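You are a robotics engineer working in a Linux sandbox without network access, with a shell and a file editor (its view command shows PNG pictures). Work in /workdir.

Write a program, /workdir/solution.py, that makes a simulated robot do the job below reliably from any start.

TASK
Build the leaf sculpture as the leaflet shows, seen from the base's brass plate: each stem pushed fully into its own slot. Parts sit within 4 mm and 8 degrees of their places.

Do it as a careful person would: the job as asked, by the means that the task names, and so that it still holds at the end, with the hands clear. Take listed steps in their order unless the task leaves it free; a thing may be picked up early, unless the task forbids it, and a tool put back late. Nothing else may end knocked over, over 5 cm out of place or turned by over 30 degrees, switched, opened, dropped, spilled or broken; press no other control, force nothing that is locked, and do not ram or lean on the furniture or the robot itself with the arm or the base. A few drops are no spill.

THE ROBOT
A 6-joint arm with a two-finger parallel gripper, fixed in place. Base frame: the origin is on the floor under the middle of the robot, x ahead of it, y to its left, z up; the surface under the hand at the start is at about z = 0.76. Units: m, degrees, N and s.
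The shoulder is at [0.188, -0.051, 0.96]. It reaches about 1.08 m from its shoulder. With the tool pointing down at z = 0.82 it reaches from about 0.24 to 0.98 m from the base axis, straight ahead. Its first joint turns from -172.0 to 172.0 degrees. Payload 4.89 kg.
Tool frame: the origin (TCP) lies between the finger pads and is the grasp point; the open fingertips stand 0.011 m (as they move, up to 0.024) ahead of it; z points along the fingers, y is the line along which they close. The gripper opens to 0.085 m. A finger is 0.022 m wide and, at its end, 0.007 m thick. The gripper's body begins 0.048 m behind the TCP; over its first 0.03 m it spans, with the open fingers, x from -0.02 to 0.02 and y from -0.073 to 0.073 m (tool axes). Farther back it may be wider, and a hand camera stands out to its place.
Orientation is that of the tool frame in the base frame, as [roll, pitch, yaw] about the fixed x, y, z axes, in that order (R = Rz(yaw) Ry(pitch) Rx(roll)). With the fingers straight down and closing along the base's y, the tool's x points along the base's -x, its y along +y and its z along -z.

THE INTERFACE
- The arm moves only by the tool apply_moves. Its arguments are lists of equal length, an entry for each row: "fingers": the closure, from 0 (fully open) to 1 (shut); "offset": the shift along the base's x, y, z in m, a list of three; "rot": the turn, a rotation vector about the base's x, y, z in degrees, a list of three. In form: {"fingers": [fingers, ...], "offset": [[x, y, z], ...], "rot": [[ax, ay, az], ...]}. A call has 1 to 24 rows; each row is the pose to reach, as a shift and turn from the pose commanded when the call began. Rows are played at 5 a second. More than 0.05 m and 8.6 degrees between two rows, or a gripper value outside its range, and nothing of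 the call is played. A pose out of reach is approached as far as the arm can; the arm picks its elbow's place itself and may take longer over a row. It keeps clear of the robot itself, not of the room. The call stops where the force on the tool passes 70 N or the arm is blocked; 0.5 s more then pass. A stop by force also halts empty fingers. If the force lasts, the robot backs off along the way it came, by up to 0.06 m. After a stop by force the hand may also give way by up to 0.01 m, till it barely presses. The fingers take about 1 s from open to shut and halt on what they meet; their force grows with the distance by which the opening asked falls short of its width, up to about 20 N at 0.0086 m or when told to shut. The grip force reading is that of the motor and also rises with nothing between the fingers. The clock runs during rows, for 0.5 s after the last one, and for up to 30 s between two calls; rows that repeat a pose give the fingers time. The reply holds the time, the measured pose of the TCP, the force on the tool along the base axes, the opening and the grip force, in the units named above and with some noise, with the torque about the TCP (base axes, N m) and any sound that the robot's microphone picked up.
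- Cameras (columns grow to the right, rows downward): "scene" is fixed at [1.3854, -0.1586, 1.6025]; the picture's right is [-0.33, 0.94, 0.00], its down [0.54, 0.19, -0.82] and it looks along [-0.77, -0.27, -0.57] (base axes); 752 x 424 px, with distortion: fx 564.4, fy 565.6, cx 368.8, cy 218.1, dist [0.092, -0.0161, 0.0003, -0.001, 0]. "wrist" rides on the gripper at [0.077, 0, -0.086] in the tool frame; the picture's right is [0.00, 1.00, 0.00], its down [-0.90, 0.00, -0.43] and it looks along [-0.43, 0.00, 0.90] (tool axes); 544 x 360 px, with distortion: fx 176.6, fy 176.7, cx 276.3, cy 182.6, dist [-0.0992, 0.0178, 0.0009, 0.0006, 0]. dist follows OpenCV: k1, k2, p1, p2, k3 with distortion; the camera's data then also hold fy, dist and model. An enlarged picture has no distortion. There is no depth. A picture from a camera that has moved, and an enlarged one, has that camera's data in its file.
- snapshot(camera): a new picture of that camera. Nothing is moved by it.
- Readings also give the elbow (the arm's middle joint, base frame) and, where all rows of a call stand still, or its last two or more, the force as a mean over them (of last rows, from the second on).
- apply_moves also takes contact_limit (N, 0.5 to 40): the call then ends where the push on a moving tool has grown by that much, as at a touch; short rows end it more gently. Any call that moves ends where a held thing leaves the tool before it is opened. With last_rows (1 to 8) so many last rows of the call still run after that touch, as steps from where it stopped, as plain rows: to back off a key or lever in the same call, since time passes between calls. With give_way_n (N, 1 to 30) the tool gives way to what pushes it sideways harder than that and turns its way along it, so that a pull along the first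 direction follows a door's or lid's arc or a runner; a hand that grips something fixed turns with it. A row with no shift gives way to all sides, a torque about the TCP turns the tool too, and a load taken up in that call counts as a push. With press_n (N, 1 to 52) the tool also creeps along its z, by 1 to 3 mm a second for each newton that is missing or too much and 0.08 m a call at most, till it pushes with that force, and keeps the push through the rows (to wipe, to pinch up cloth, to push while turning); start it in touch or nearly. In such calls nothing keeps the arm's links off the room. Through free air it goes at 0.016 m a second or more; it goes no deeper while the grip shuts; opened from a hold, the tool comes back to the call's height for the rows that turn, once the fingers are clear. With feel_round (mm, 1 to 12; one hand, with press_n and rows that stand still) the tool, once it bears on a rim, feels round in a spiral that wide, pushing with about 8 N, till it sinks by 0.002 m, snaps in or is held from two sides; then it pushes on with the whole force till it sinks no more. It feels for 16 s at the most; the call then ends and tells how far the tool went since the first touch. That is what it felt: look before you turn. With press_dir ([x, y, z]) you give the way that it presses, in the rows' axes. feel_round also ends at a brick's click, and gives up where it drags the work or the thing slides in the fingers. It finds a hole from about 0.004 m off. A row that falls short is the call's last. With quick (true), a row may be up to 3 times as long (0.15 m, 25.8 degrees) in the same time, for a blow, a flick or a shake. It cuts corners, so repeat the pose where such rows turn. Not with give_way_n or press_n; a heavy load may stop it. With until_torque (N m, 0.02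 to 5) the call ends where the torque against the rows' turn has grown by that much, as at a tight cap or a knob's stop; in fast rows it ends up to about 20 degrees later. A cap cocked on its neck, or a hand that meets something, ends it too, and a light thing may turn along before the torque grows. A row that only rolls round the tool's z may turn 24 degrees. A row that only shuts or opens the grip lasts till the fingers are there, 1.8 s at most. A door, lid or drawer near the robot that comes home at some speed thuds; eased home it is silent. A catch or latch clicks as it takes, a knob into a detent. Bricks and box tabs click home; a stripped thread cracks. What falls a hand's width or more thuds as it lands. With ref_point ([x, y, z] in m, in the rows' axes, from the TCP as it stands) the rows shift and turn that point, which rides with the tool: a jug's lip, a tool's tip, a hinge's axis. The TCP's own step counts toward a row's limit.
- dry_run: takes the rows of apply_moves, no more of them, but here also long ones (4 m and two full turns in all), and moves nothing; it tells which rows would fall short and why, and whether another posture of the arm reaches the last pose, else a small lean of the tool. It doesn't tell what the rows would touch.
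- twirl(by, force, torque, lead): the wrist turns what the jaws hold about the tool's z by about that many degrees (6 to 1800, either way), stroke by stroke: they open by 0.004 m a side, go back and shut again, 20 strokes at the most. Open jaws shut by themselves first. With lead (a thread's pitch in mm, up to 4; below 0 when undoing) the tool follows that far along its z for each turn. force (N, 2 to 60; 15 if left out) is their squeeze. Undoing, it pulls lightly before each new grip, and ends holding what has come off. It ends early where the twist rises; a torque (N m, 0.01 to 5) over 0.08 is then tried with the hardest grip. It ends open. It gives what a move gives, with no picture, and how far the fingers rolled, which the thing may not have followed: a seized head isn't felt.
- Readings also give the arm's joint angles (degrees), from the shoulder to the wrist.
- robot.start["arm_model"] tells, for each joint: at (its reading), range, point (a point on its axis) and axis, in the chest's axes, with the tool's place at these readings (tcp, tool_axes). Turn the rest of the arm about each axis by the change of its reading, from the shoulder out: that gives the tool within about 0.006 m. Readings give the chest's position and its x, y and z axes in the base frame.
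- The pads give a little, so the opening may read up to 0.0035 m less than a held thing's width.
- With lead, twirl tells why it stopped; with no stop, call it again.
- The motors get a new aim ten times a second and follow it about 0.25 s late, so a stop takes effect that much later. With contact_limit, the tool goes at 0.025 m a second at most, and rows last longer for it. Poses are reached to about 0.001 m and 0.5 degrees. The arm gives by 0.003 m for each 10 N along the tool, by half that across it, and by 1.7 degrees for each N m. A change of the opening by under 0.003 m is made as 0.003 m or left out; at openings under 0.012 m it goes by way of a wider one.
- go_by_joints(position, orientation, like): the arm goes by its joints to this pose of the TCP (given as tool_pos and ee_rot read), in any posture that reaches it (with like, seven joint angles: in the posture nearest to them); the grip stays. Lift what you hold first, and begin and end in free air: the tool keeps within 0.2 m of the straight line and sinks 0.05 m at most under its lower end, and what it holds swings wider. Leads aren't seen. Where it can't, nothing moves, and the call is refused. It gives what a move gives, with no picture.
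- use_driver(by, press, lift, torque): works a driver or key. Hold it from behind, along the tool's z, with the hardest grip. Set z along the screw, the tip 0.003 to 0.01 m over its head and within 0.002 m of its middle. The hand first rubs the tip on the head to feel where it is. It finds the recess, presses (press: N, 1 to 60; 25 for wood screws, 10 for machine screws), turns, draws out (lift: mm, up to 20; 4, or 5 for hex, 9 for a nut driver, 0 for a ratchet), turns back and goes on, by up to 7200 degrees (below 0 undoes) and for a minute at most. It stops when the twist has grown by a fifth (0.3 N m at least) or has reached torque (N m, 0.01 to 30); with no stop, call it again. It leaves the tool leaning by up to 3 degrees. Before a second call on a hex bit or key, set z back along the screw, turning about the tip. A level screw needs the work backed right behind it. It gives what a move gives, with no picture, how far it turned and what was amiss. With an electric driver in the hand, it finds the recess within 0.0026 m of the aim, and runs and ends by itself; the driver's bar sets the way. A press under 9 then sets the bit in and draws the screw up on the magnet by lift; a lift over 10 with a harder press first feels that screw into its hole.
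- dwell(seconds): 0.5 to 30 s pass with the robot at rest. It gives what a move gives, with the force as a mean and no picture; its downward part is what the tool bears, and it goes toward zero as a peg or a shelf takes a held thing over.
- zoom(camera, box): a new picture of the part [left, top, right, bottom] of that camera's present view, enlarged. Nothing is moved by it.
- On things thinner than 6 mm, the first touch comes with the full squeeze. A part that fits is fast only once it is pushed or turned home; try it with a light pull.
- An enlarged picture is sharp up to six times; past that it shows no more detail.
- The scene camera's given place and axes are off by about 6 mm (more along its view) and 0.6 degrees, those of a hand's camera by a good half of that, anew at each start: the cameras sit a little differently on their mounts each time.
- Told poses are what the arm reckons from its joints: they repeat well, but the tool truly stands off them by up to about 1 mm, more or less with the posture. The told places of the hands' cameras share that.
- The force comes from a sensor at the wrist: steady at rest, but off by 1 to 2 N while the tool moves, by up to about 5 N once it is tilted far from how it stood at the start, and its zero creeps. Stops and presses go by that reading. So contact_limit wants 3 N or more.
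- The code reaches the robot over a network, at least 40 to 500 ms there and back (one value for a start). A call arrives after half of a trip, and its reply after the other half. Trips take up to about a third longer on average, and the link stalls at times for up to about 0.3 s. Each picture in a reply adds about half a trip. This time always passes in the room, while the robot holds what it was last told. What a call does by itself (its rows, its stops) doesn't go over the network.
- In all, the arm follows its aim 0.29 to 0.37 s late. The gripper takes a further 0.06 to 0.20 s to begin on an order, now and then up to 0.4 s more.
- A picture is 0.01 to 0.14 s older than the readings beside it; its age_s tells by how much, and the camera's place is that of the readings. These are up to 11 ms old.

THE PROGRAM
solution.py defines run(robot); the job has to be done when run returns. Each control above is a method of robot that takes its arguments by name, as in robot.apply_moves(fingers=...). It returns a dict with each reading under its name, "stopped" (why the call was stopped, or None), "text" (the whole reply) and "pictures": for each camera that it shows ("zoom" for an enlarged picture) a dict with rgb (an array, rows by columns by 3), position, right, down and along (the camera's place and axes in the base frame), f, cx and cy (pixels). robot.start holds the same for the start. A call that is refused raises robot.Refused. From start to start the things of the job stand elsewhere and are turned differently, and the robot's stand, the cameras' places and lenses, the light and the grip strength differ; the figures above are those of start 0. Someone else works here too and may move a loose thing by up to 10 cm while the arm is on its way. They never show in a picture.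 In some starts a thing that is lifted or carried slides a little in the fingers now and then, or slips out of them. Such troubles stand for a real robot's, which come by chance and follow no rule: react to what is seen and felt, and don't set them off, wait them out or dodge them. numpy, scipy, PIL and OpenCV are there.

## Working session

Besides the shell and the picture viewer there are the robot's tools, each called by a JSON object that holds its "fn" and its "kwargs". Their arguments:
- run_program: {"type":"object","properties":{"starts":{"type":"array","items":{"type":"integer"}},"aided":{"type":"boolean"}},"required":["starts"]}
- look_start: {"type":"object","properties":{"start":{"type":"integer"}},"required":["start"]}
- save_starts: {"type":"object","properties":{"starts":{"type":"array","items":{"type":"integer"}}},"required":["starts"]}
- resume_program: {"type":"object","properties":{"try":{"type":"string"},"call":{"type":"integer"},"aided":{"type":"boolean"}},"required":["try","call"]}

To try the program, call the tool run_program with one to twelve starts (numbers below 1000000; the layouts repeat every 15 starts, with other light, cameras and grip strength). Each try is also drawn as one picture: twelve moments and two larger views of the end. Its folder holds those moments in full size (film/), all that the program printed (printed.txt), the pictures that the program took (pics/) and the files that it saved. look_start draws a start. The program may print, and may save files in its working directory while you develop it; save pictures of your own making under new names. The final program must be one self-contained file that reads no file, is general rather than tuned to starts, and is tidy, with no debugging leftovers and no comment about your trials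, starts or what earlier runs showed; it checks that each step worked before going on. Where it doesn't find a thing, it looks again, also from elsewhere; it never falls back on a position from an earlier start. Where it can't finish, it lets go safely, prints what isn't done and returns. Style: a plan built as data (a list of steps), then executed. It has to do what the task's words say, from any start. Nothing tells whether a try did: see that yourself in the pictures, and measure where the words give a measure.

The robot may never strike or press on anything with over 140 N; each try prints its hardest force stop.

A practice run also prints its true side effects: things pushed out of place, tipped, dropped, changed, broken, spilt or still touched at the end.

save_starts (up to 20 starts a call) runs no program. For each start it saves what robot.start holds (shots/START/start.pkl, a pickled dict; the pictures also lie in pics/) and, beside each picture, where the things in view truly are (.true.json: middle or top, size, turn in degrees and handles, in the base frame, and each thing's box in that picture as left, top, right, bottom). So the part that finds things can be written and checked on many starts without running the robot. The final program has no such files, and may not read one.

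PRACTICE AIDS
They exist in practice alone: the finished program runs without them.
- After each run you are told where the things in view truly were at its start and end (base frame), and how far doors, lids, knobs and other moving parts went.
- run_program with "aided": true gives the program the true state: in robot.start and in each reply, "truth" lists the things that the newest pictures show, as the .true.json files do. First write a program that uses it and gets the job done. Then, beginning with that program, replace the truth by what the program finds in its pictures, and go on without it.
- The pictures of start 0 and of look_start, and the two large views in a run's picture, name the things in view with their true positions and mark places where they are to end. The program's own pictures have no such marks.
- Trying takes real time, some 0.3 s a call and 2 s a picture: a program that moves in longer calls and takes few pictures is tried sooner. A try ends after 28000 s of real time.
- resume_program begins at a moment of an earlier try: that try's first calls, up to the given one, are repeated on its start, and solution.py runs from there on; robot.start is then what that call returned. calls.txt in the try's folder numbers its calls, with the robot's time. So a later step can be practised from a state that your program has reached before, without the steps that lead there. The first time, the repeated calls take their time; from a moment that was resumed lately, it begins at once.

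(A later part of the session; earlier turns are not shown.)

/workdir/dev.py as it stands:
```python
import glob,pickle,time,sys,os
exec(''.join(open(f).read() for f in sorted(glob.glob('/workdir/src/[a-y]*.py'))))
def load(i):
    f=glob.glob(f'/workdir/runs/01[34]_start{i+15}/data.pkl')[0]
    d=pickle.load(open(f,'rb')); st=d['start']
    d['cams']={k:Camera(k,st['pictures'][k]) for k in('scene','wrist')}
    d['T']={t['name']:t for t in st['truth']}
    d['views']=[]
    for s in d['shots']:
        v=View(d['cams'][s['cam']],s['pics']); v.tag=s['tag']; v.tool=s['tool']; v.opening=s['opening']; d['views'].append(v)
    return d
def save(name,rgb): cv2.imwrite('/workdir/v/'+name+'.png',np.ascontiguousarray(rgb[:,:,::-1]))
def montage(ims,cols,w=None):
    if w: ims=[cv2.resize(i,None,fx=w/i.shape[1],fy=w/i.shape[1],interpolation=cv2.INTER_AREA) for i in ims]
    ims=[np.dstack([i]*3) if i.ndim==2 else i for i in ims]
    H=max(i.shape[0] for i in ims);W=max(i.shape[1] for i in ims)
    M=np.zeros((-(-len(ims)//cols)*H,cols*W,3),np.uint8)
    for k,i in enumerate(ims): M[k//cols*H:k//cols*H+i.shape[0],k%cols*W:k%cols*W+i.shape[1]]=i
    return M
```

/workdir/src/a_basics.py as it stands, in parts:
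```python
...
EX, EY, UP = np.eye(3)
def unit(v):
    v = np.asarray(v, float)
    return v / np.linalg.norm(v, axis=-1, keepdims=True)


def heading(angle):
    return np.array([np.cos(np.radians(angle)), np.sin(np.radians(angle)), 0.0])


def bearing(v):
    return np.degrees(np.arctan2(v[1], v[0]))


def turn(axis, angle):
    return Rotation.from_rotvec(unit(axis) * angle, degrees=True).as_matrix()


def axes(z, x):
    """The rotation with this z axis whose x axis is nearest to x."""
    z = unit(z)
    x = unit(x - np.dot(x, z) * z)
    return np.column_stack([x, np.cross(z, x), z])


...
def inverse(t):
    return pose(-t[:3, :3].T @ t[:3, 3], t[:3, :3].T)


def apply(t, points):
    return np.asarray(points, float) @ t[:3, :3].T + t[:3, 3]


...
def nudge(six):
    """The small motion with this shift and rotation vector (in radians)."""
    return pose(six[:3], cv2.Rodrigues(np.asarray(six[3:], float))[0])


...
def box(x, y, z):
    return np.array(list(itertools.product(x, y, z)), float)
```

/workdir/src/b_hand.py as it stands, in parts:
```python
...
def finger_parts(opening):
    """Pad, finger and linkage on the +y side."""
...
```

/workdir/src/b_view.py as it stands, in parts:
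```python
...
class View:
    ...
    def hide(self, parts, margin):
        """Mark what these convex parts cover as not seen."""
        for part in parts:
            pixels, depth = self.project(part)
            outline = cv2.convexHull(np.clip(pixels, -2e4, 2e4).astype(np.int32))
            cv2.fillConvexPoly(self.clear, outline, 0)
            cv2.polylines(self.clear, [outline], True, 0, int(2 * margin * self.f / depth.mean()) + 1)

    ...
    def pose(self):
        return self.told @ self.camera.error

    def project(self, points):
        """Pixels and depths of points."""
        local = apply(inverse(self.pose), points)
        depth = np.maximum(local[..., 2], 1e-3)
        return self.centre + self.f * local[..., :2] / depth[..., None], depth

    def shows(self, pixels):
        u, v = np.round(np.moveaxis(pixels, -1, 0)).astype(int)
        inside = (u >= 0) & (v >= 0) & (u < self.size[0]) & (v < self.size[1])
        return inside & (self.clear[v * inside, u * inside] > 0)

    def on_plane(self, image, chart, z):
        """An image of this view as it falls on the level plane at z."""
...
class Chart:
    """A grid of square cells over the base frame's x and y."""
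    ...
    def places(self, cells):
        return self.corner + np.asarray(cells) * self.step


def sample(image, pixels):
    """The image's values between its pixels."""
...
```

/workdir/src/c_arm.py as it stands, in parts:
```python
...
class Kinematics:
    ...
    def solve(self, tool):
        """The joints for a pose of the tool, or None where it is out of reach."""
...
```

```bash
cd /workdir; cat > src/d_fit.py <<'EOF'
# ---------------------------------------------------------------------------
# Fitting the outlines of known things to the edges in pictures
# ---------------------------------------------------------------------------

class Edges:
    """Points of a thing's outline, each with the edge found beside it in one view."""

    STEPS = np.linspace(-1.25, 1.25, 31)

    def __init__(self, thing, view, reach):
        self.thing, self.view = thing, view
        points, normals, marks = thing.outline(view)
        pixels, depth = view.project(apply(thing.pose, points))
        span = np.maximum(reach * view.f / depth, 2.5)
        lines = pixels[:, None] + (span[:, None] * self.STEPS)[..., None] * normals[:, None]
        seen = view.shows(lines[:, ::5]).all(1)
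        self.points, self.normals, self.scale = points[seen], normals[seen], depth[seen] / view.f
        self.found, self.weight = pixels[seen], np.zeros(seen.sum())
        if seen.any():
            strength, trust = thing.contrast(view, lines[seen], marks[seen])
            strength = ndimage.gaussian_filter1d(strength, 1.0, axis=1)
            between = (self.STEPS[1:] + self.STEPS[:-1]) / 2
            rows, peak = np.arange(len(strength)), (strength * trust * np.exp(-0.4 * between ** 2)).argmax(1)
            near = np.clip(peak[:, None] + np.arange(-3, 4), 0, len(between) - 1)
            mass = np.maximum(strength[rows[:, None], near] - 0.4 * strength[rows, peak, None], 0) + 1e-9
            offset = (mass * between[near]).sum(1) / mass.sum(1)
            self.found = self.found + (offset * span[seen])[:, None] * self.normals
            self.weight = trust[rows, peak] * (abs(offset) < 1.05)

    def misses(self):
        """How far each point lies from its edge, in m."""
        pixels = self.view.project(apply(self.thing.pose, self.points))[0]
        return ((pixels - self.found) * self.normals).sum(1) * self.scale

    def hits(self, within):
        return self.weight * (abs(self.misses()) < within + 0.5 * self.scale)


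def settle(pairs, place, spread, reaches):
    """Find the x for place(x) that lays the things' outlines on their edges.

    pairs are (thing, view); x is held near zero to about spread; the edges are sought within each
    of the reaches in turn.
    """
    spread = np.asarray(spread, float)
    x = np.zeros(len(spread))
    for reach in reaches:
        place(x)
        edges = [Edges(thing, view, reach) for thing, view in pairs]

        def misses(y):
            place(y)
            return np.concatenate([e.misses() for e in edges])

        miss = misses(x)
        slope = np.column_stack([(misses(x + 1e-5 * e) - miss) / 1e-5 for e in np.eye(len(x))])
        pixel = np.concatenate([e.scale for e in edges])
        weight = np.concatenate([e.weight for e in edges]) / (0.0004 ** 2 + pixel ** 2 + (reach / 4) ** 2)
        step = np.zeros(len(x))
        for share in (1.0, 0.5, 0.33, 0.25, 0.25):
            w = weight / (1 + ((miss + slope @ step) / (share * reach + pixel / 2)) ** 2) ** 2
            step = -np.linalg.solve(slope.T @ (w[:, None] * slope) + np.diag(spread ** -2.0),
                                    slope.T @ (w * miss) + x / spread ** 2)
        x = x + step
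    place(x)
    return x


def ramp(value, low, high):
    return np.clip((value - low) / (high - low), 0, 1)


EOF
cat > src/e_boards.py <<'EOF'
# ---------------------------------------------------------------------------
# The sculpture's base and the packing block
# ---------------------------------------------------------------------------

TABLE = 0.76


def rectangle(half, spacing):
    """Points along a level rectangle, clear of its corners, and the way round at each."""
    corners = np.array([(1, -1, 0), (1, 1, 0), (-1, 1, 0), (-1, -1, 0), (1, -1, 0)]) * [*half, 0]
    points, ways = [], []
    for a, b in zip(corners, corners[1:]):
        shares = np.linspace(0.2, 0.8, 3) if spacing is None else \
            np.linspace(0.04, 0.96, int(np.linalg.norm(b - a) / spacing))
        points += [a + (b - a) * t for t in shares]
        ways += [unit(b - a)] * len(shares)
    return np.array(points), np.array(ways)


class Board:
    """A flat box with holes. Its frame is in the middle of its top, x along the holes' long sides."""

    def __init__(self, size, holes, hole_size, pale):
        self.size, self.pose = np.array(size), None
        self.holes = np.array([(x, y, 0) for x, y in holes])
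        self.top = TABLE + size[2]
        rim, ways = rectangle(np.array(hole_size) / 2, None)
        self.points = (self.holes[:, None] + rim).reshape(-1, 3)
        self.ways = np.tile(ways, (len(self.holes), 1))
        self.which = np.repeat(np.arange(len(self.holes)), len(rim))
        if pale:
            rim, ways = rectangle(self.size[:2] / 2, 0.015)
            self.points, self.ways = np.vstack([self.points, rim]), np.vstack([self.ways, -ways])
            self.which = np.append(self.which, [-1] * len(rim))
        self.filled = set()

    def outline(self, view):
        """Points of the rims, the pictured way from dark to light at each, and their holes' numbers."""
        open_ = ~np.isin(self.which, list(self.filled))
        points = self.points[open_]
        a, b = (view.project(apply(self.pose, p))[0] for p in (points, points + 0.001 * self.ways[open_]))
        return points, unit((b - a)[:, ::-1] * [-1, 1] + 1e-9), self.which[open_]

    @staticmethod
    def contrast(view, lines, which):
        light = sample(view.rgb, lines).astype(np.float32) @ np.float32([0.2, 0.4, 0.4]) + 15
        rise = ndimage.uniform_filter1d(np.diff(np.log(light), axis=1), 9, axis=1, mode="constant") * 9
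        return np.diff(light, axis=1), ramp(rise, 0.05, np.where(which < 0, 0.2, 0.4)[:, None])

    def match(self, spots, tolerance=0.004):
        """The pose that lays most holes on these spots, and about how many."""
        best = (0, None)
        if len(spots) < 2:
            return best
        tree, seen, holes = cKDTree(spots), spots @ [1, 1j], self.holes[:, :2] @ [1, 1j]
        gaps = seen[None] - seen[:, None]
        for one, other in itertools.combinations(holes, 2):
            a, b = np.nonzero(abs(abs(gaps) - abs(other - one)) < tolerance)
            if len(a) and 0.06 < abs(other - one) < 0.135:
                spin = np.exp(1j * np.angle(gaps[a, b] / (other - one)))
                middle = (seen[a] + seen[b]) / 2 - spin * (one + other) / 2
                laid = middle[:, None] + spin[:, None] * holes
                misses = tree.query(np.stack([laid.real, laid.imag], -1))[0]
                scores = np.exp(-(misses / (1.5 * tolerance)) ** 2).sum(1)
                k = scores.argmax()
                if scores[k] > best[0]:
                    best = scores[k], pose([middle[k].real, middle[k].imag, self.top],
                                           turn(UP, np.degrees(np.angle(spin[k]))))
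        return best


def sculpture_base():
    """Its -y side, along the row of five slots, bears the plate; slot 0 is the leftmost from there."""
    slots = [((k - 4) * 0.04, 0.012 if k % 2 else -0.012) for k in range(9)]
    return Board((0.38, 0.07, 0.032), slots, (0.0126, 0.0076), pale=True)


def packing_block():
    return Board((0.2, 0.2, 0.024), itertools.product((-0.065, 0, 0.065), repeat=2), (0.0136, 0.0086), pale=False)


def dark_spots(views, chart, z):
    """Where these views show small dark spots, taken to lie at the height z."""
    spots = [np.zeros((0, 2))]
    patch = np.ones((int(0.018 / chart.step) | 1,) * 2)
    circle = np.array([heading(a)[:2] for a in range(0, 360, 20)]) * 0.0135 / chart.step
    for view in views:
        light = view.on_plane(np.log(view.rgb[..., :2].mean(2, dtype=np.float32) + 12), chart, z)
        seen = cv2.erode(view.on_plane(view.clear * 255, chart, z), patch) > 250
        dark = cv2.GaussianBlur(cv2.morphologyEx(light, cv2.MORPH_BLACKHAT, patch), (0, 0), 0.002 / chart.step)
        cells = np.argwhere((dark == cv2.dilate(dark, patch)) & (dark > 0.2) & seen)[:, ::-1]
        if len(cells):
            ring = sample(light, cells[:, None] + circle)
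            middle = sample(cv2.GaussianBlur(light, (0, 0), 0.0015 / chart.step), cells)
            alone = (ring.min(1) - middle > 0.15) & (np.ptp(ring, axis=1) < 0.8 * (np.median(ring, 1) - middle))
            spots.append(chart.places(cells[alone]))
    return np.vstack(spots)


def slid(t, three):
    """A level pose, shifted in x and y and turned about its middle (in radians)."""
    return pose(t[:3, 3] + [*three[:2], 0], turn(UP, np.degrees(three[2])) @ t[:3, :3])


def calibrate(camera, boards, views, reaches, free=True):
    """Correct a camera's told pose, and with free the boards' poses too, from its views of them."""
    error, poses = camera.error, [board.pose for board in boards]

    def place(x):
        camera.error = error @ nudge(x[:6])
        for k, board in enumerate(boards if free else ()):
            board.pose = slid(poses[k], x[6 + 3 * k:])

    spread = [0.01] * 3 + [0.02] * 3 + [0.01, 0.01, 0.05] * len(boards) * free
    settle(list(itertools.product(boards, views)), place, spread, reaches)


EOF
cat > t_cal.py <<'EOF'
exec(open('dev.py').read())
def boards(d,verbose=True):
    V=d['views']; sc=d['cams']['scene']; wc=d['cams']['wrist']
    base,block=sculpture_base(),packing_block()
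    W=[v for v in V if v.camera is wc]; S=[v for v in V if v.camera is sc]
    ch=Chart([0.06,0],1.0,0.0015); rough=[]
    for b in (base,block):
        n,b.pose=b.match(dark_spots(S[:1],ch,b.top)); rough.append(b.pose)
        c2=Chart(b.pose[:3,3],0.3,0.001)
        m,b.pose=b.match(dark_spots(W,c2,b.top))
        if verbose: print('%.1f %.1f'%(n,m),end=' ')
    calibrate(wc,[base,block],W,[.006,.005,.004,.003,.002,.0015,.001])
    # scene
    seen=[];true=[]
    for b,r in zip((base,block),rough):
        seen.append(r[:3,3]); true.append(b.pose[:3,3])
    px=S[0].project(np.array(seen))[0]
    def res(x):
        sc.error=nudge(x); return np.append((S[0].project(np.array(true))[0]-px).ravel(),x/np.array([.006]*3+[.01]*3))
    res(least_squares(res,np.zeros(6),x_scale=.01).x)
    calibrate(sc,[base,block],S,[.006,.005,.004,.003,.002,.0015,.001],free=False)
    return base,block
if __name__=='__main__':
  for i in range(15):
    d=load(i); t=time.time(); print(i,end=': ')
    base,block=boards(d)
    T=d['T']['sculpture base']
    print('base err mm',np.round((base.pose[:2,3]-T['centre'][:2])*1e3,1),'yaw %.1f'%((bearing(base.pose[:,0])-T['yaw']+180)%360-180),'blk',block.pose[:2,3].round(4),'%.1f'%bearing(block.pose[:,0]),'err',(d['cams']['wrist'].error[:3,3]*1e3).round(1),'%.1fs'%(time.time()-t))
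    o=[]
    for v in d['views']:
        for b in (base,block):
            e=Edges(b,v,.001); 
            o.append('%d/%d'%(e.hits(.0003).sum(),len(e.weight)))
    print('    ',' '.join(o))
EOF
timeout 500 python3 t_cal.py
```

```text
0: 7.9 8.9 8.8 8.9 base err mm [0.3 0.5] yaw -0.4 blk [ 0.5354 -0.5313] -0.0 err [-3.1 -1.4  3.5] 1.1s
     166/166 108/108 159/162 0/0 75/75 108/108 159/166 0/0 53/73 105/108 27/48 98/108 23/23 104/108 31/32 107/108 7/9 107/108 16/21 103/108
1: 6.8 8.9 6.4 6.8 base err mm [0.  0.2] yaw -0.3 blk [ 0.633  -0.4794] -89.9 err [-0.8 -2.1 -3.7] 0.9s
     156/166 37/108 165/165 0/0 164/166 38/108 165/166 0/0 109/109 42/108 78/87 42/108 48/52 41/108 0/0 42/108 61/62 37/108 71/72 34/108
2: 7.2 8.9 8.2 8.9 base err mm [-0.6 -0.4] yaw 0.4 blk [ 0.5319 -0.4848] -90.1 err [-2.4 -1.1  2.2] 1.0s
     152/166 43/108 156/158 0/0 62/68 42/108 162/166 0/0 141/145 44/108 102/105 46/108 57/60 44/108 55/58 44/108 60/65 44/108 69/73 41/108
3: 8.2 8.9 7.0 8.3 base err mm [ 0.6 -0.7] yaw 0.1 blk [0.382  0.5848] 177.9 err [-0.1  2.3 -1. ] 1.1s
     156/166 36/108 71/166 0/0 162/166 34/108 162/162 0/0 101/144 30/108 92/92 36/108 36/36 31/108 61/66 32/108 57/57 26/108 72/73 25/108
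4: 8.6 8.9 5.7 7.6 base err mm [ 1.7 -0.5] yaw 0.3 blk [ 0.6864 -0.4315] -179.9 err [ 0.6 -3.4 -3.8] 0.7s
     160/166 81/108 157/157 0/0 126/126 78/108 165/166 0/0 109/109 72/108 52/85 76/108 75/75 74/108 56/56 78/108 54/59 72/108 72/72 69/108
5: 6.9 8.9 5.0 6.9 base err mm [-0.6 -0.1] yaw -0.2 blk [ 0.5844 -0.5321] 180.0 err [0.  3.9 3.4] 0.9s
     165/166 64/108 159/159 0/0 132/132 63/108 166/166 0/0 78/110 71/108 80/87 72/108 57/57 70/108 56/56 65/108 58/58 69/108 70/70 64/108
6: 7.9 8.9 7.6 7.8 base err mm [0.6 0.1] yaw 0.2 blk [ 0.6378 -0.4846] -90.0 err [-2.5 -0.6 -5.4] 0.8s
     166/166 36/108 158/158 0/0 111/111 36/108 164/166 0/0 160/160 39/108 118/128 38/108 91/91 39/108 6/22 41/108 93/93 34/108 109/109 36/108
7: 8.9 8.9 6.8 8.8 base err mm [-0.4  0.4] yaw 0.0 blk [ 0.6314 -0.524 ] -89.2 err [0.  1.1 2.9] 0.8s
     165/166 40/108 159/159 0/0 76/76 43/108 152/166 0/0 101/101 40/108 74/74 41/108 32/41 43/108 23/26 44/108 41/45 38/108 41/56 39/108
8: 8.5 8.7 7.7 8.9 base err mm [0.5 0.4] yaw 0.1 blk [ 0.6859 -0.4818] -180.0 err [-0.2  2.1  0.4] 1.1s
     165/166 95/108 156/156 0/0 53/53 95/108 162/166 0/0 101/102 90/108 21/23 90/108 91/91 92/108 9/9 89/108 108/108 95/108 59/59 87/108
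9: 8.3 8.6 6.7 8.6 base err mm [-0.5  0.3] yaw 0.4 blk [ 0.6323 -0.5348] -90.0 err [ 0.2  0.6 -2.5] 1.1s
     165/166 48/108 155/159 0/0 38/39 44/108 160/166 0/0 81/99 44/108 57/62 41/108 51/52 43/108 0/0 43/108 25/25 36/108 43/43 42/108
10: 6.8 8.8 6.6 8.4 base err mm [ 0.4 -0.2] yaw -0.1 blk [ 0.6354 -0.4325] -0.0 err [1.6 2.1 6.3] 0.9s
     145/166 71/108 160/160 0/0 102/102 76/108 165/166 0/0 102/104 66/108 75/75 68/108 43/43 77/108 0/0 74/108 43/44 73/108 57/57 68/108
11: 8.6 8.9 7.8 7.9 base err mm [0.1 0.1] yaw -0.2 blk [ 0.5349 -0.432 ] -0.1 err [-2.7  3.1  3. ] 1.1s
     164/166 97/108 154/154 0/0 159/160 99/108 165/166 0/0 165/166 95/108 144/145 96/108 107/108 96/108 160/160 96/108 97/105 98/108 95/111 95/108
12: 7.9 8.9 8.6 8.9 base err mm [-0.  -0.2] yaw -0.2 blk [ 0.6328 -0.5344] -90.0 err [ 0.4  2.  -4.9] 0.9s
     164/166 47/108 157/163 0/0 166/166 48/108 165/166 0/0 139/140 45/108 122/123 44/108 84/85 46/108 0/0 45/108 92/92 44/108 104/105 45/108
13: 4.9 8.9 7.5 8.6 base err mm [-0.2 -0.6] yaw -0.1 blk [ 0.5845 -0.482 ] 0.0 err [-0.3  0.4 -4.2] 1.1s
     16/166 7/108 160/161 0/0 12/143 4/108 141/164 0/0 118/120 88/108 92/93 87/108 59/66 90/108 66/73 86/108 63/70 83/108 80/84 91/108
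14: 8.6 8.7 7.1 8.7 base err mm [0.3 1. ] yaw 0.4 blk [ 0.535  -0.4808] -87.9 err [ 2.7  0.1 -2.6] 1.0s
     166/166 29/108 151/161 0/0 161/161 31/108 166/166 0/0 136/158 28/108 107/107 38/108 106/110 34/108 126/126 37/108 93/95 33/108 94/108 29/108
```

```bash
cd /workdir; cat >> src/e_boards.py <<'EOF'
def agreement(thing, views, within):
    """How many points of its outline lie on edges in these views, and how many could be seen."""
    edges = [Edges(thing, view, 3 * within) for view in views]
    return sum(e.hits(within).sum() for e in edges), sum(len(e.weight) for e in edges)


def square_up(block, views):
    """The block's pattern repeats each quarter turn, but its holes are oblong."""
    scores = []
    for _ in range(2):
        block.pose = slid(block.pose, (0, 0, np.pi / 2))
        scores.append((agreement(block, views, 0.0005)[0], block.pose))
    block.pose = max(scores, key=lambda s: s[0])[1]


def align(camera, boards, views):
    """Correct a camera that may be off by some centimetres, from its views of boards in known places."""
    holes = np.vstack([apply(board.pose, board.holes) for board in boards])
    spots = dark_spots(views, Chart(holes.mean(0), 0.7, 0.0012), holes[:, 2].mean())
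    shifts = (spots[:, None] - holes[:, :2]).reshape(-1, 2)
    shifts = shifts[np.linalg.norm(shifts, axis=1) < 0.06]
    if len(shifts):
        misses, nearest = cKDTree(spots).query(holes[:, :2] + shifts[:, None])
        k = np.exp(-(misses / 0.008) ** 2).sum(1).argmax()
        paired = misses[k] < 0.012
        pixels = views[0].project(np.insert(spots[nearest[k][paired]], 2, holes[:, 2].mean(), axis=1))[0]

        def residuals(x):
            camera.error = nudge(x)
            return np.append(views[0].project(holes[paired])[0] - pixels, x / 0.008)

        residuals(least_squares(residuals, np.zeros(6), x_scale=0.01, loss="soft_l1").x)
    calibrate(camera, boards, views, (0.005, 0.004, 0.003, 0.002, 0.0015, 0.001), free=False)


EOF
cat > t_cal.py <<'EOF'
exec(open('dev.py').read())
def boards(d,verbose=True):
    V=d['views']; sc=d['cams']['scene']; wc=d['cams']['wrist']
    base,block=sculpture_base(),packing_block()
    W=[v for v in V if v.camera is wc]; S=[v for v in V if v.camera is sc]
    ch=Chart([0.06,0],1.0,0.0015)
    for b in (base,block):
        n,b.pose=b.match(dark_spots(S[:1],ch,b.top))
        m,b.pose=b.match(dark_spots(W,Chart(b.pose[:3,3],0.3,0.001),b.top))
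    calibrate(wc,[base,block],W,[.006,.005,.004,.003,.002])
    square_up(block,W)
    calibrate(wc,[base,block],W,[.002,.0015,.001,.001])
    align(sc,[base,block],S)
    return base,block
if __name__=='__main__':
  ims=[]
  for i in range(15):
    d=load(i); t=time.time(); print(i,end=': ')
    base,block=boards(d)
    T=d['T']['sculpture base']
    print('base err mm',np.round((base.pose[:2,3]-T['centre'][:2])*1e3,1),'yaw %.1f'%((bearing(base.pose[:,0])-T['yaw']+180)%360-180),'blk',block.pose[:2,3].round(4),'%.1f'%bearing(block.pose[:,0]),end=' ')
    print(' '.join('%d/%d'%agreement(b,[v],.0003) for v in d['views'][:5:2] for b in (base,block)),end=' ')
    for b in (base,block):
        m=[];
        for v in d['views'][3:]:
            e=Edges(b,v,.001); w=e.hits(.0006)>.5
            k=b.outline(v)
            loc=e.points[w]; h=b.holes[np.linalg.norm(loc[:,None]-b.holes,axis=2).argmin(1)]; o=abs(loc-h)
            m.append(np.column_stack([o[:,0]>.005,o.max(1)<.008,e.misses()[w]]))
        m=np.vstack(m); print('%.2f %.2f'%(1e3*np.median(m[(m[:,0]>0)&(m[:,1]>0),2]),1e3*np.median(m[(m[:,0]==0)&(m[:,1]>0),2])),end=' ')
    print()
    pickle.dump(dict(base=base.pose,block=block.pose,wrist=d['cams']['wrist'].error,scene=d['cams']['scene'].error),open(f'v/cal{i}.pkl','wb'))
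    if i in(0,3,9):
        v=d['views'][9]; ims.append(v.on_plane(v.rgb,Chart(block.pose[:3,3],.125,.0005),block.top))
  save('a',montage(ims,3))
EOF
timeout 500 python3 t_cal.py
```

```text
0: base err mm [0.3 0.5] yaw -0.4 blk [ 0.5354 -0.5313] 180.0 166/166 108/108 75/75 108/108 53/73 104/108 0.09 0.13 0.02 0.09 
1: base err mm [0.  0.2] yaw -0.3 blk [ 0.633  -0.4794] 90.1 156/166 37/108 164/166 37/108 109/109 42/108 0.06 0.11 0.03 -0.00 
2: base err mm [-0.6 -0.4] yaw 0.4 blk [ 0.5319 -0.4848] 89.9 152/166 44/108 63/68 43/108 141/145 44/108 0.01 0.06 0.03 0.01 
3: base err mm [ 0.6 -0.7] yaw 0.1 blk [0.382  0.5848] -2.1 156/166 36/108 161/166 34/108 99/144 30/108 0.18 0.21 0.16 0.08 
4: base err mm [ 1.7 -0.5] yaw 0.3 blk [ 0.6864 -0.4315] 0.1 160/166 81/108 126/126 78/108 109/109 72/108 -0.04 0.03 -0.10 -0.10 
5: base err mm [-0.6 -0.1] yaw -0.2 blk [ 0.5844 -0.5321] -0.0 165/166 63/108 132/132 63/108 82/110 71/108 0.08 0.10 -0.05 -0.07 
6: base err mm [0.6 0.1] yaw 0.2 blk [ 0.6378 -0.4846] 90.0 166/166 36/108 111/111 36/108 160/160 40/108 -0.09 -0.04 -0.01 0.01 
7: base err mm [-0.4  0.4] yaw 0.0 blk [ 0.6314 -0.524 ] 90.8 165/166 40/108 76/76 43/108 101/101 41/108 -0.02 0.02 0.03 -0.01 
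8: base err mm [0.5 0.4] yaw 0.1 blk [ 0.6859 -0.4818] 0.0 165/166 94/108 53/53 95/108 101/102 89/108 0.18 0.19 0.11 0.16 
9: base err mm [-0.6  0.3] yaw 0.4 blk [ 0.6322 -0.5348] 90.0 165/166 48/108 38/39 44/108 82/99 44/108 -0.05 -0.03 0.04 -0.03 
10: base err mm [ 0.4 -0.2] yaw -0.1 blk [ 0.6354 -0.4324] 180.0 145/166 72/108 102/102 74/108 102/104 66/108 0.10 0.23 0.19 0.20 
11: base err mm [ 0.2 -0. ] yaw -0.2 blk [ 0.5349 -0.4322] 179.9 164/166 97/108 159/160 99/108 165/166 95/108 0.06 0.09 0.04 -0.04 
12: base err mm [-0.  -0.2] yaw -0.2 blk [ 0.6328 -0.5344] 90.0 164/166 47/108 166/166 48/108 139/140 45/108 -0.00 0.06 0.01 -0.01 
13: base err mm [-0.2 -0.6] yaw -0.1 blk [ 0.5845 -0.4821] -180.0 110/166 92/108 96/96 92/108 118/120 91/108 0.12 0.24 0.19 0.21 
14: base err mm [0.3 1. ] yaw 0.4 blk [ 0.5351 -0.4808] 92.1 166/166 29/108 161/161 30/108 134/158 29/108 -0.07 0.02 -0.05 -0.13 
```

View /workdir/v/a.png

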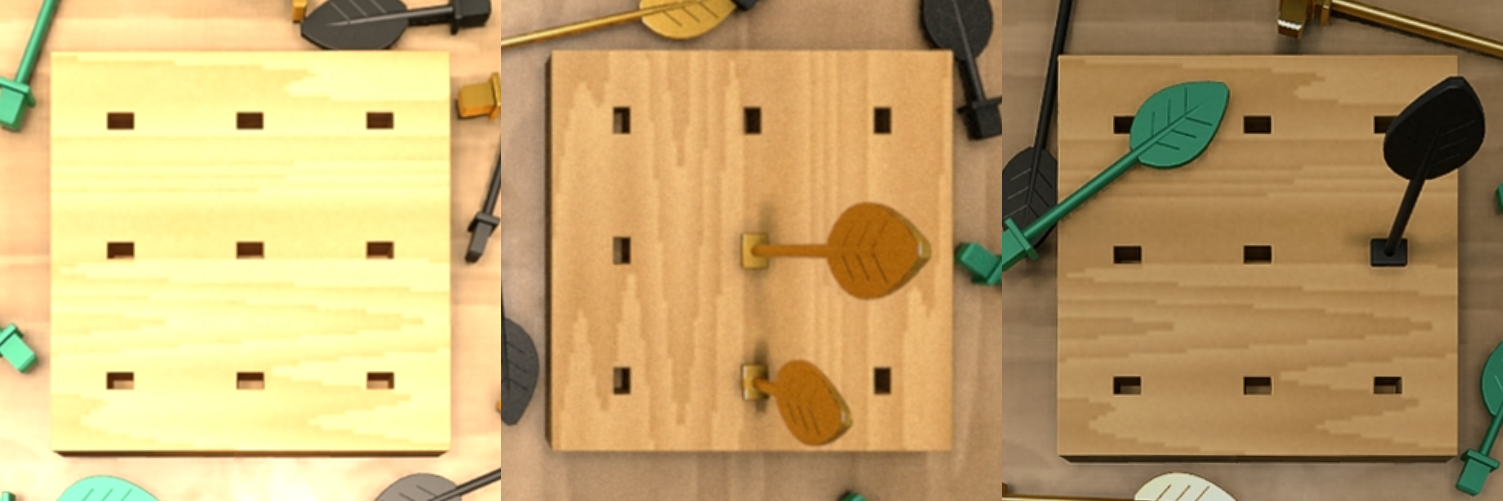

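```bash
cd /workdir; python3 - <<'EOF'
s=open('src/e_boards.py').read()
a=s.index("def square_up"); b=s.index("def align")
s=s[:a]+'''def calibrate_by_boards(camera, base, block, views):
    """As calibrate, trying the block both ways: its pattern repeats each quarter turn, but its holes are oblong."""
    trials, first = [], (camera.error, base.pose, block.pose)
    for quarter in (0, np.pi / 2):
        camera.error, base.pose, block.pose = *first[:2], slid(first[2], (0, 0, quarter))
        calibrate(camera, (base, block), views, (0.006, 0.005, 0.004, 0.003, 0.002, 0.0015, 0.001))
        trials.append((agreement(block, views, 0.0004)[0], camera.error, base.pose, block.pose))
    _, camera.error, base.pose, block.pose = max(trials, key=lambda trial: trial[0])


'''+s[b:]
open('src/e_boards.py','w').write(s)
s=open('t_cal.py').read()
a=s.index("    calibrate(wc,[base,block],W,[.006"); b=s.index("    align(")
s=s[:a]+"    calibrate_by_boards(wc,base,block,W)\n"+s[b:]
open('t_cal.py','w').write(s)
EOF
timeout 500 python3 t_cal.py
cat > src/f_stems.py <<'EOF'
# ---------------------------------------------------------------------------
# Stems. A stem's frame is at the tip of its tenon: z runs up to the leaf, x across the leaf.
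# ---------------------------------------------------------------------------

LENGTHS = {"short": 0.099, "medium": 0.144, "tall": 0.189}
COLOURS = ("gold", "green", "black")
TENON, COLLAR_TOP, SHANK_RADIUS, LEAF = 0.016, 0.020, 0.003, 0.056
LEAF_PROFILE = np.array([(0, 5), (5, 10.5), (10, 14.3), (16, 17), (23, 18), (30, 17), (38, 14), (46, 9.3),
                         (52, 5), (56, 2)]) / 1000


@lru_cache(maxsize=None)
def stem_parts(length):
    """Tenon, collar, shank and leaf, each as the corners of a convex solid."""
    ring = [SHANK_RADIUS * heading(a)[:2] for a in np.arange(0, 360, 22.5)]
    return (np.vstack([box((-0.005, 0.005), (-0.0025, 0.0025), (0,)),
                       box((-0.006, 0.006), (-0.0035, 0.0035), (0.001, TENON))]),
            box((-0.009, 0.009), (-0.0065, 0.0065), (TENON, COLLAR_TOP)),
            np.array([(x, y, z) for x, y in ring for z in (COLLAR_TOP, length - LEAF + 0.002)]),
            np.vstack([box((-half, half), (-0.002, 0.002), (length - LEAF + z,)) for z, half in LEAF_PROFILE]))


class Stem:
    def __init__(self, size, colour, at=None):
        self.size, self.colour, self.pose = size, colour, at
        self.length, self.name = LENGTHS[size], f"{size} {colour} stem"

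    def outline(self, view):
        """Points of its silhouette, the pictured way outward at each, and the parts' numbers."""
        hulls = []
        for part in stem_parts(self.length):
            pixels, depth = view.project(apply(self.pose, part))
            order = cv2.convexHull(pixels.astype(np.float32), returnPoints=False)[:, 0]
            order = np.append(order, order[0])
            sides = np.diff(pixels[order], axis=0)
            hulls.append((part[order], pixels[order], unit(sides[:, ::-1] * [1, -1] + 1e-9)))
        pixels_per_mm = 0.001 * view.f / depth.mean()
        found = []
        for k, (corners, pixels, normals) in enumerate(hulls):
            walked = np.append(0, np.linalg.norm(np.diff(pixels, axis=0), axis=1).cumsum())
            count = int(np.clip(walked[-1] / pixels_per_mm / (1.5, 1.5, 3.5, 3.0)[k], 4, 80))
            at = np.interp((np.arange(count) + 0.5) / count * walked[-1], walked, np.arange(len(walked)))
            side, share = at.astype(int), (at % 1)[:, None]
            spots = pixels[side] * (1 - share) + pixels[side + 1] * share + 1.2 * pixels_per_mm * normals[side]
            bare = np.all([(spots @ n.T - (p[:-1] * n).sum(1)).max(1) > 0.3 * pixels_per_mm for _, p, n in hulls], 0)
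            points = corners[side] * (1 - share) + corners[side + 1] * share
            found.append((points[bare], normals[side][bare], np.full(bare.sum(), k)))
        return [np.concatenate(column) for column in zip(*found)]

    def contrast(self, view, lines, parts):
        colour = np.sqrt(sample(view.rgb, lines).astype(np.float32) + 10)
        change = np.linalg.norm(ndimage.gaussian_filter1d(np.diff(colour, axis=1), 0.7, axis=1), axis=2)
        return change, ramp(ndimage.uniform_filter1d(change, 7, axis=1) * 7, 0.5, 2.5)

    def fit(self, views, reaches, spread=(0.01, 0.01, 0.01, 0.2, 0.2, 0.5)):
        """Bring its pose into line with these views; spread is along and about its own axes."""
        middle = pose(UP * self.length / 2)
        first = self.pose @ middle

        def place(x):
            self.pose = first @ nudge(x) @ inverse(middle)

        settle([(self, view) for view in views], place, spread, reaches)


EOF
cat >> dev.py <<'EOF'
def loadc(i):
    d=load(i); c=pickle.load(open(f'/workdir/v/cal{i}.pkl','rb'))
    for k in('wrist','scene'): d['cams'][k].error=c[k]
    d['base'],d['block']=sculpture_base(),packing_block(); d['base'].pose=c['base']; d['block'].pose=c['block']
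    for v in d['views']:
        if v.camera.name=='wrist':
            P=finger_parts(v.opening)[:3]; v.hide([apply(v.tool,p*[1,s,1]) for p in P for s in(1,-1)],.002)
    d['S']=[v for v in d['views'] if v.tag=='survey']
    return d
def draw(im,view,thing,col=(255,0,255),sc=1):
    for p in view.project(apply(thing.pose,thing.outline(view)[0]))[0]:
        cv2.circle(im,tuple(np.round(np.clip(p*sc+(sc-1)/2,-1e4,1e4)*16).astype(int)),10,col,-1,cv2.LINE_AA,4)
def truth_poses(t):
    L=t['size'][2]; out=[]; c=np.array(t['centre'])
    w=max(t['foot_top_z'][1]-t['foot_top_z'][0],0)
    for az in range(0,360,10):
        z=heading(az)*np.sin(np.radians(t['tilt']))+UP*np.cos(np.radians(t['tilt']))
        for r in range(0,180,15):
            R=axes(z,heading(az+90))@turn(UP,r); out.append(pose(c-z*L/2,R))
        if t['tilt']<1: break
    return out
EOF
cat > t_ref.py <<'EOF'
exec(open('dev.py').read())
for i in range(15):
    d=loadc(i); ref={}; t0=time.time(); o=[]
    G=[cv2.GaussianBlur(np.sqrt(v.rgb.astype(np.float32)+10),(0,0),1.5) for v in d['S']]
    for n,t in d['T'].items():
        if 'stem' not in n: continue
        s=Stem(*n.split()[:2]); C=[]
        P=truth_poses(t)
        L=s.length
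        ins=np.array([(0,0,z) for z in np.linspace(.004,L-.006,12)]+[(x,0,L-LEAF+z) for z in (.012,.023,.035) for x in(-.01,.01)])
        pts=np.array([apply(p,ins) for p in P]); sc=0
        for v,g in zip(d['S'],G):
            c=sample(g,v.project(pts)[0]); m=np.median(g[::9,::9].reshape(-1,3),0); sc=sc+np.minimum(np.linalg.norm(c-m,axis=2),4).mean(1)
        for k in np.argsort(-sc)[:8]:
            s.pose=P[k]; s.fit(d['S'],[.004,.003,.002,.0012]); a,b=agreement(s,d['S'],.0005); C.append((a/max(b,1)-np.linalg.norm(apply(s.pose,UP*L/2)-t['centre'])*20,s.pose))
        q,s.pose=max(C,key=lambda c:c[0]); ref[s.name]=s.pose
        o.append('%.2f/%.1f'%(q,1e3*np.linalg.norm(apply(s.pose,UP*L/2)-t['centre'])))
    print(i,' '.join(o),'%.0fs'%(time.time()-t0),flush=True)
    pickle.dump(ref,open(f'v/ref{i}.pkl','wb'))
EOF
timeout 550 python3 t_ref.py
```

```text
0: base err mm [0.3 0.5] yaw -0.4 blk [ 0.5354 -0.5313] -0.0 166/166 108/108 75/75 108/108 53/73 105/108 0.10 0.13 0.02 0.09 
1: base err mm [0.1 0.2] yaw -0.3 blk [ 0.6354 -0.4819] 0.1 156/166 80/108 164/166 81/108 109/109 83/108 0.05 0.12 0.03 0.02 
2: base err mm [-0.5 -0.4] yaw 0.4 blk [ 0.5344 -0.4823] -0.1 153/166 96/108 63/68 97/108 141/145 96/108 -0.00 0.07 -0.01 -0.05 
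3: base err mm [ 0.7 -0.6] yaw 0.1 blk [0.3821 0.5849] -89.9 156/166 88/108 162/166 86/108 97/144 70/108 0.16 0.19 0.15 0.11 
4: base err mm [ 1.7 -0.5] yaw 0.3 blk [ 0.6864 -0.4315] -179.9 160/166 81/108 126/126 78/108 109/109 72/108 -0.04 0.03 -0.11 -0.10 
5: base err mm [-0.6 -0.1] yaw -0.2 blk [ 0.5844 -0.5321] 180.0 165/166 64/108 132/132 63/108 78/110 71/108 0.08 0.10 -0.05 -0.06 
6: base err mm [0.6 0. ] yaw 0.2 blk [ 0.6352 -0.4823] -0.0 166/166 88/108 111/111 91/108 160/160 89/108 -0.09 -0.03 -0.15 -0.16 
7: base err mm [-0.3  0.4] yaw 0.0 blk [ 0.6339 -0.5216] 0.8 166/166 92/108 76/76 98/108 101/101 95/108 -0.04 0.01 -0.04 -0.06 
8: base err mm [0.5 0.4] yaw 0.1 blk [ 0.6859 -0.4818] -180.0 165/166 95/108 53/53 95/108 101/102 90/108 0.18 0.19 0.12 0.12 
9: base err mm [-0.5  0.3] yaw 0.3 blk [ 0.6349 -0.5325] 0.0 165/166 88/108 38/39 89/108 82/99 89/108 -0.03 -0.06 -0.10 -0.18 
10: base err mm [ 0.4 -0.2] yaw -0.1 blk [ 0.6354 -0.4325] -0.0 145/166 71/108 102/102 75/108 102/104 66/108 0.13 0.23 0.20 0.20 
11: base err mm [0.1 0.1] yaw -0.2 blk [ 0.5349 -0.432 ] -0.1 164/166 97/108 159/160 99/108 165/166 95/108 0.06 0.07 0.03 -0.03 
12: base err mm [0.  0.1] yaw -0.2 blk [ 0.6354 -0.5318] 0.0 164/166 106/108 166/166 107/108 139/140 104/108 -0.01 0.06 -0.08 -0.10 
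13: base err mm [-0.2 -0.6] yaw -0.1 blk [ 0.5845 -0.482 ] 0.0 110/166 92/108 96/96 92/108 118/120 88/108 0.12 0.25 0.21 0.20 
14: base err mm [0.2 1. ] yaw 0.4 blk [ 0.5351 -0.4808] -0.1 166/166 86/108 161/161 87/108 127/158 85/108 -0.06 0.01 -0.11 -0.13 
0 0.40/2.2 0.82/1.1 0.72/0.7 0.63/0.9 0.70/1.0 0.82/1.6 0.61/0.6 0.74/0.8 0.53/1.3 5s
1 0.59/0.6 0.62/0.6 0.77/1.0 0.70/1.1 0.73/0.7 0.81/1.1 0.45/1.2 0.66/1.4 0.89/1.0 7s
2 0.61/1.4 0.67/1.1 0.54/0.8 0.59/1.2 0.65/0.9 0.79/1.1 0.30/0.8 0.83/0.6 0.83/1.2 5s
3 0.59/0.4 0.60/1.0 0.76/0.2 0.71/0.7 0.66/0.5 0.86/0.3 0.39/1.6 0.37/1.0 0.78/0.9 4s
4 0.61/0.9 0.72/2.0 0.87/1.7 0.73/2.0 0.67/1.4 0.83/1.6 0.40/2.9 0.78/1.7 0.65/2.0 5s
5 0.64/0.6 0.70/0.9 0.81/0.8 0.58/0.6 0.82/1.1 0.77/0.8 0.55/1.3 0.81/0.6 0.78/0.8 5s
6 0.62/1.2 0.73/0.4 0.92/0.3 0.67/0.7 0.69/0.3 0.86/1.0 0.62/1.2 0.64/1.0 0.95/0.5 5s
7 0.59/0.7 0.60/1.6 0.88/1.3 0.16/1.9 0.67/1.0 0.79/1.4 0.62/2.1 0.69/1.1 0.88/1.6 4s
8 0.54/0.6 0.66/1.1 0.85/1.0 0.51/1.0 0.65/0.9 0.82/1.3 0.78/1.0 0.66/0.9 0.85/1.0 6s
9 0.70/0.9 0.73/0.8 0.89/1.0 0.60/0.6 0.84/1.2 0.81/1.1 0.52/1.6 0.71/0.4 0.83/0.4 5s
10 0.20/2.7 0.60/1.6 0.82/0.9 0.21/0.7 0.75/0.8 0.74/1.1 0.42/1.0 0.75/0.8 0.66/0.5 7s
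11 0.24/1.4 0.57/0.3 0.79/0.9 0.29/1.8 0.38/1.9 0.68/0.9 0.73/0.8 0.70/0.7 0.79/0.5 7s
12 0.67/0.8 0.79/0.6 0.78/0.2 0.55/0.5 0.70/0.3 0.77/0.4 0.58/1.2 0.70/1.4 0.80/0.8 7s
13 0.33/2.7 0.58/0.8 0.58/0.4 0.58/0.4 0.57/1.1 0.81/0.6 0.46/1.5 0.62/0.9 0.83/0.5 6s
14 0.65/1.0 0.81/0.9 0.74/1.1 0.75/1.1 0.74/1.3 0.82/1.1 0.54/1.9 0.80/1.2 0.81/0.7 7s
```

```bash
cd /workdir; cat > t_show.py <<'EOF'
exec(open('dev.py').read())
def crop(v,s,n=150,dr=True):
    px=v.project(apply(s.pose,np.vstack(stem_parts(s.length))))[0]; c=(px.min(0)+px.max(0))/2; r=np.ptp(px,axis=0).max()/2+6
    k=n/(2*r); M=np.array([[k,0,n/2-k*c[0]],[0,k,n/2-k*c[1]]])
    im=cv2.warpAffine(v.rgb,M,(n,n),flags=cv2.INTER_CUBIC)
    if dr:
        for p in v.project(apply(s.pose,s.outline(v)[0]))[0]:
            cv2.circle(im,tuple(np.round((M@[*p,1])*16).astype(int)),6,(255,0,255),-1,cv2.LINE_AA,4)
    return im
if __name__=='__main__':
  ims=[]
  for i,n in [(0,'short gold'),(2,'tall gold'),(7,'medium gold'),(10,'short gold'),(11,'short gold'),(3,'tall green')]:
    d=loadc(i); s=Stem(*n.split()); s.pose=pickle.load(open(f'v/ref{i}.pkl','rb'))[s.name]
    ims+=[crop(v,s,200) for v in d['S']]
  save('a',montage(ims,7))
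EOF
python3 t_show.py
```

```text
(no output)
```

View /workdir/v/a.png

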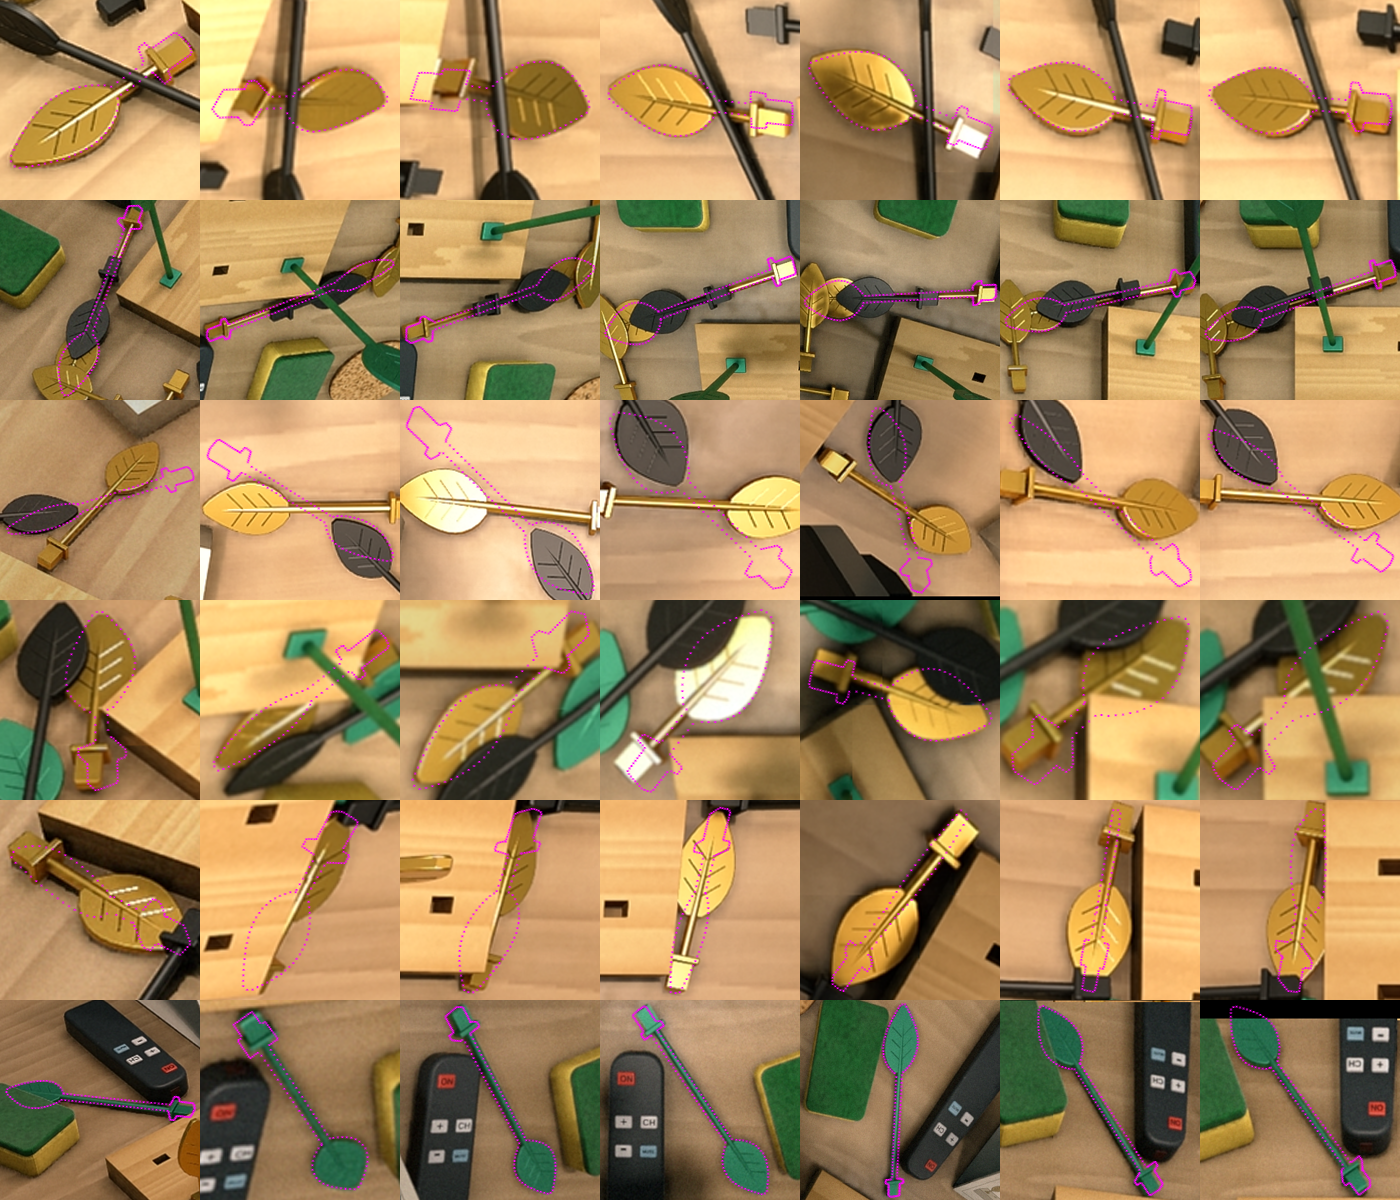

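```bash
cd /workdir; cat > t_col.py <<'EOF'
exec(open('dev.py').read())
rng=np.random.default_rng(0); D={k:[] for k in('gold','green','black','table','block','all')}
for i in range(15):
    d=loadc(i); ref=pickle.load(open(f'v/ref{i}.pkl','rb')); st=[]
    for n,p in ref.items():
        s=Stem(*n.split()[:2],p); a,b=agreement(s,d['S'],.0005); s.q=a/b; st.append(s)
    for v in d['S']:
        rgb=cv2.GaussianBlur(v.rgb,(0,0),.7).astype(np.float32)
        m=np.median(rgb[v.clear>0][::11],0)
        M={}
        for s in st:
            k=np.zeros(v.clear.shape,np.uint8)
            for part in stem_parts(s.length): cv2.fillConvexPoly(k,cv2.convexHull(v.project(apply(s.pose,part))[0].clip(-1e4,1e4).round().astype(np.int32)),1)
            M[s.name]=k
        bl=np.zeros(v.clear.shape,np.uint8); cv2.fillConvexPoly(bl,cv2.convexHull(v.project(apply(d['block'].pose,box((-.097,.097),(-.097,.097),(0,))))[0].round().astype(np.int32)),1)
        tot=sum(M.values()); K=np.ones((3,3))
        def add(k,mask,n):
            c=rgb[(mask>0)&(v.clear>0)]
            if len(c): c=c[rng.integers(0,len(c),n)]; D[k].append(np.column_stack([c,np.tile(m,(n,1)),np.full(n,i)]))
        for s in st:
            if s.q>.58: add(s.colour,cv2.erode(M[s.name],K)*(tot==1)*((bl==0)|(s.pose[2,3]>.77)),60)
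        free=cv2.dilate(tot,np.ones((15,15)))==0
        add('block',bl*free,150); add('all',free*(bl==0),400)
D={k:np.vstack(v) for k,v in D.items() if v}; pickle.dump(D,open('v/col.pkl','wb'))
EOF
python3 t_col.py; cat > t_col2.py <<'EOF'
exec(open('dev.py').read())
D=pickle.load(open('v/col.pkl','rb'))
def F(a):
    l=np.log((a[:,:3]+8)/(a[:,3:6]+8)); return l[:,1],l[:,1]-l[:,0],l[:,2]-l[:,1]
cols=dict(all=(130,130,130),block=(255,0,0),gold=(255,220,0),green=(0,255,0),black=(60,120,255))
ims=[]
for (a,b,ra,rb) in((2,0,(-1.6,.7),(-2.3,1)),(2,1,(-1.6,.7),(-.4,1.4))):
    im=np.zeros((600,700,3),np.uint8)
    for k,c in cols.items():
        f=F(D[k][::2]); x=((f[a]-ra[0])/(ra[1]-ra[0])*700).astype(int).clip(0,699); y=(599-(f[b]-rb[0])/(rb[1]-rb[0])*600).astype(int).clip(0,599); im[y,x]=c
    for t in np.arange(-3,3,.5):
        x=int((t-ra[0])/(ra[1]-ra[0])*700); y=int(599-(t-rb[0])/(rb[1]-rb[0])*600)
        cv2.putText(im,'%.1f'%t,(x,595),0,.4,(255,255,255)); cv2.putText(im,'%.1f'%t,(0,y),0,.4,(255,255,255)); im[:,x%700 if 0<=x<700 else 0]|=40; im[y if 0<=y<600 else 0]|=40
    ims.append(im)
save('a',montage(ims,2))
EOF
python3 t_col2.py
```

```text
(no output)
```

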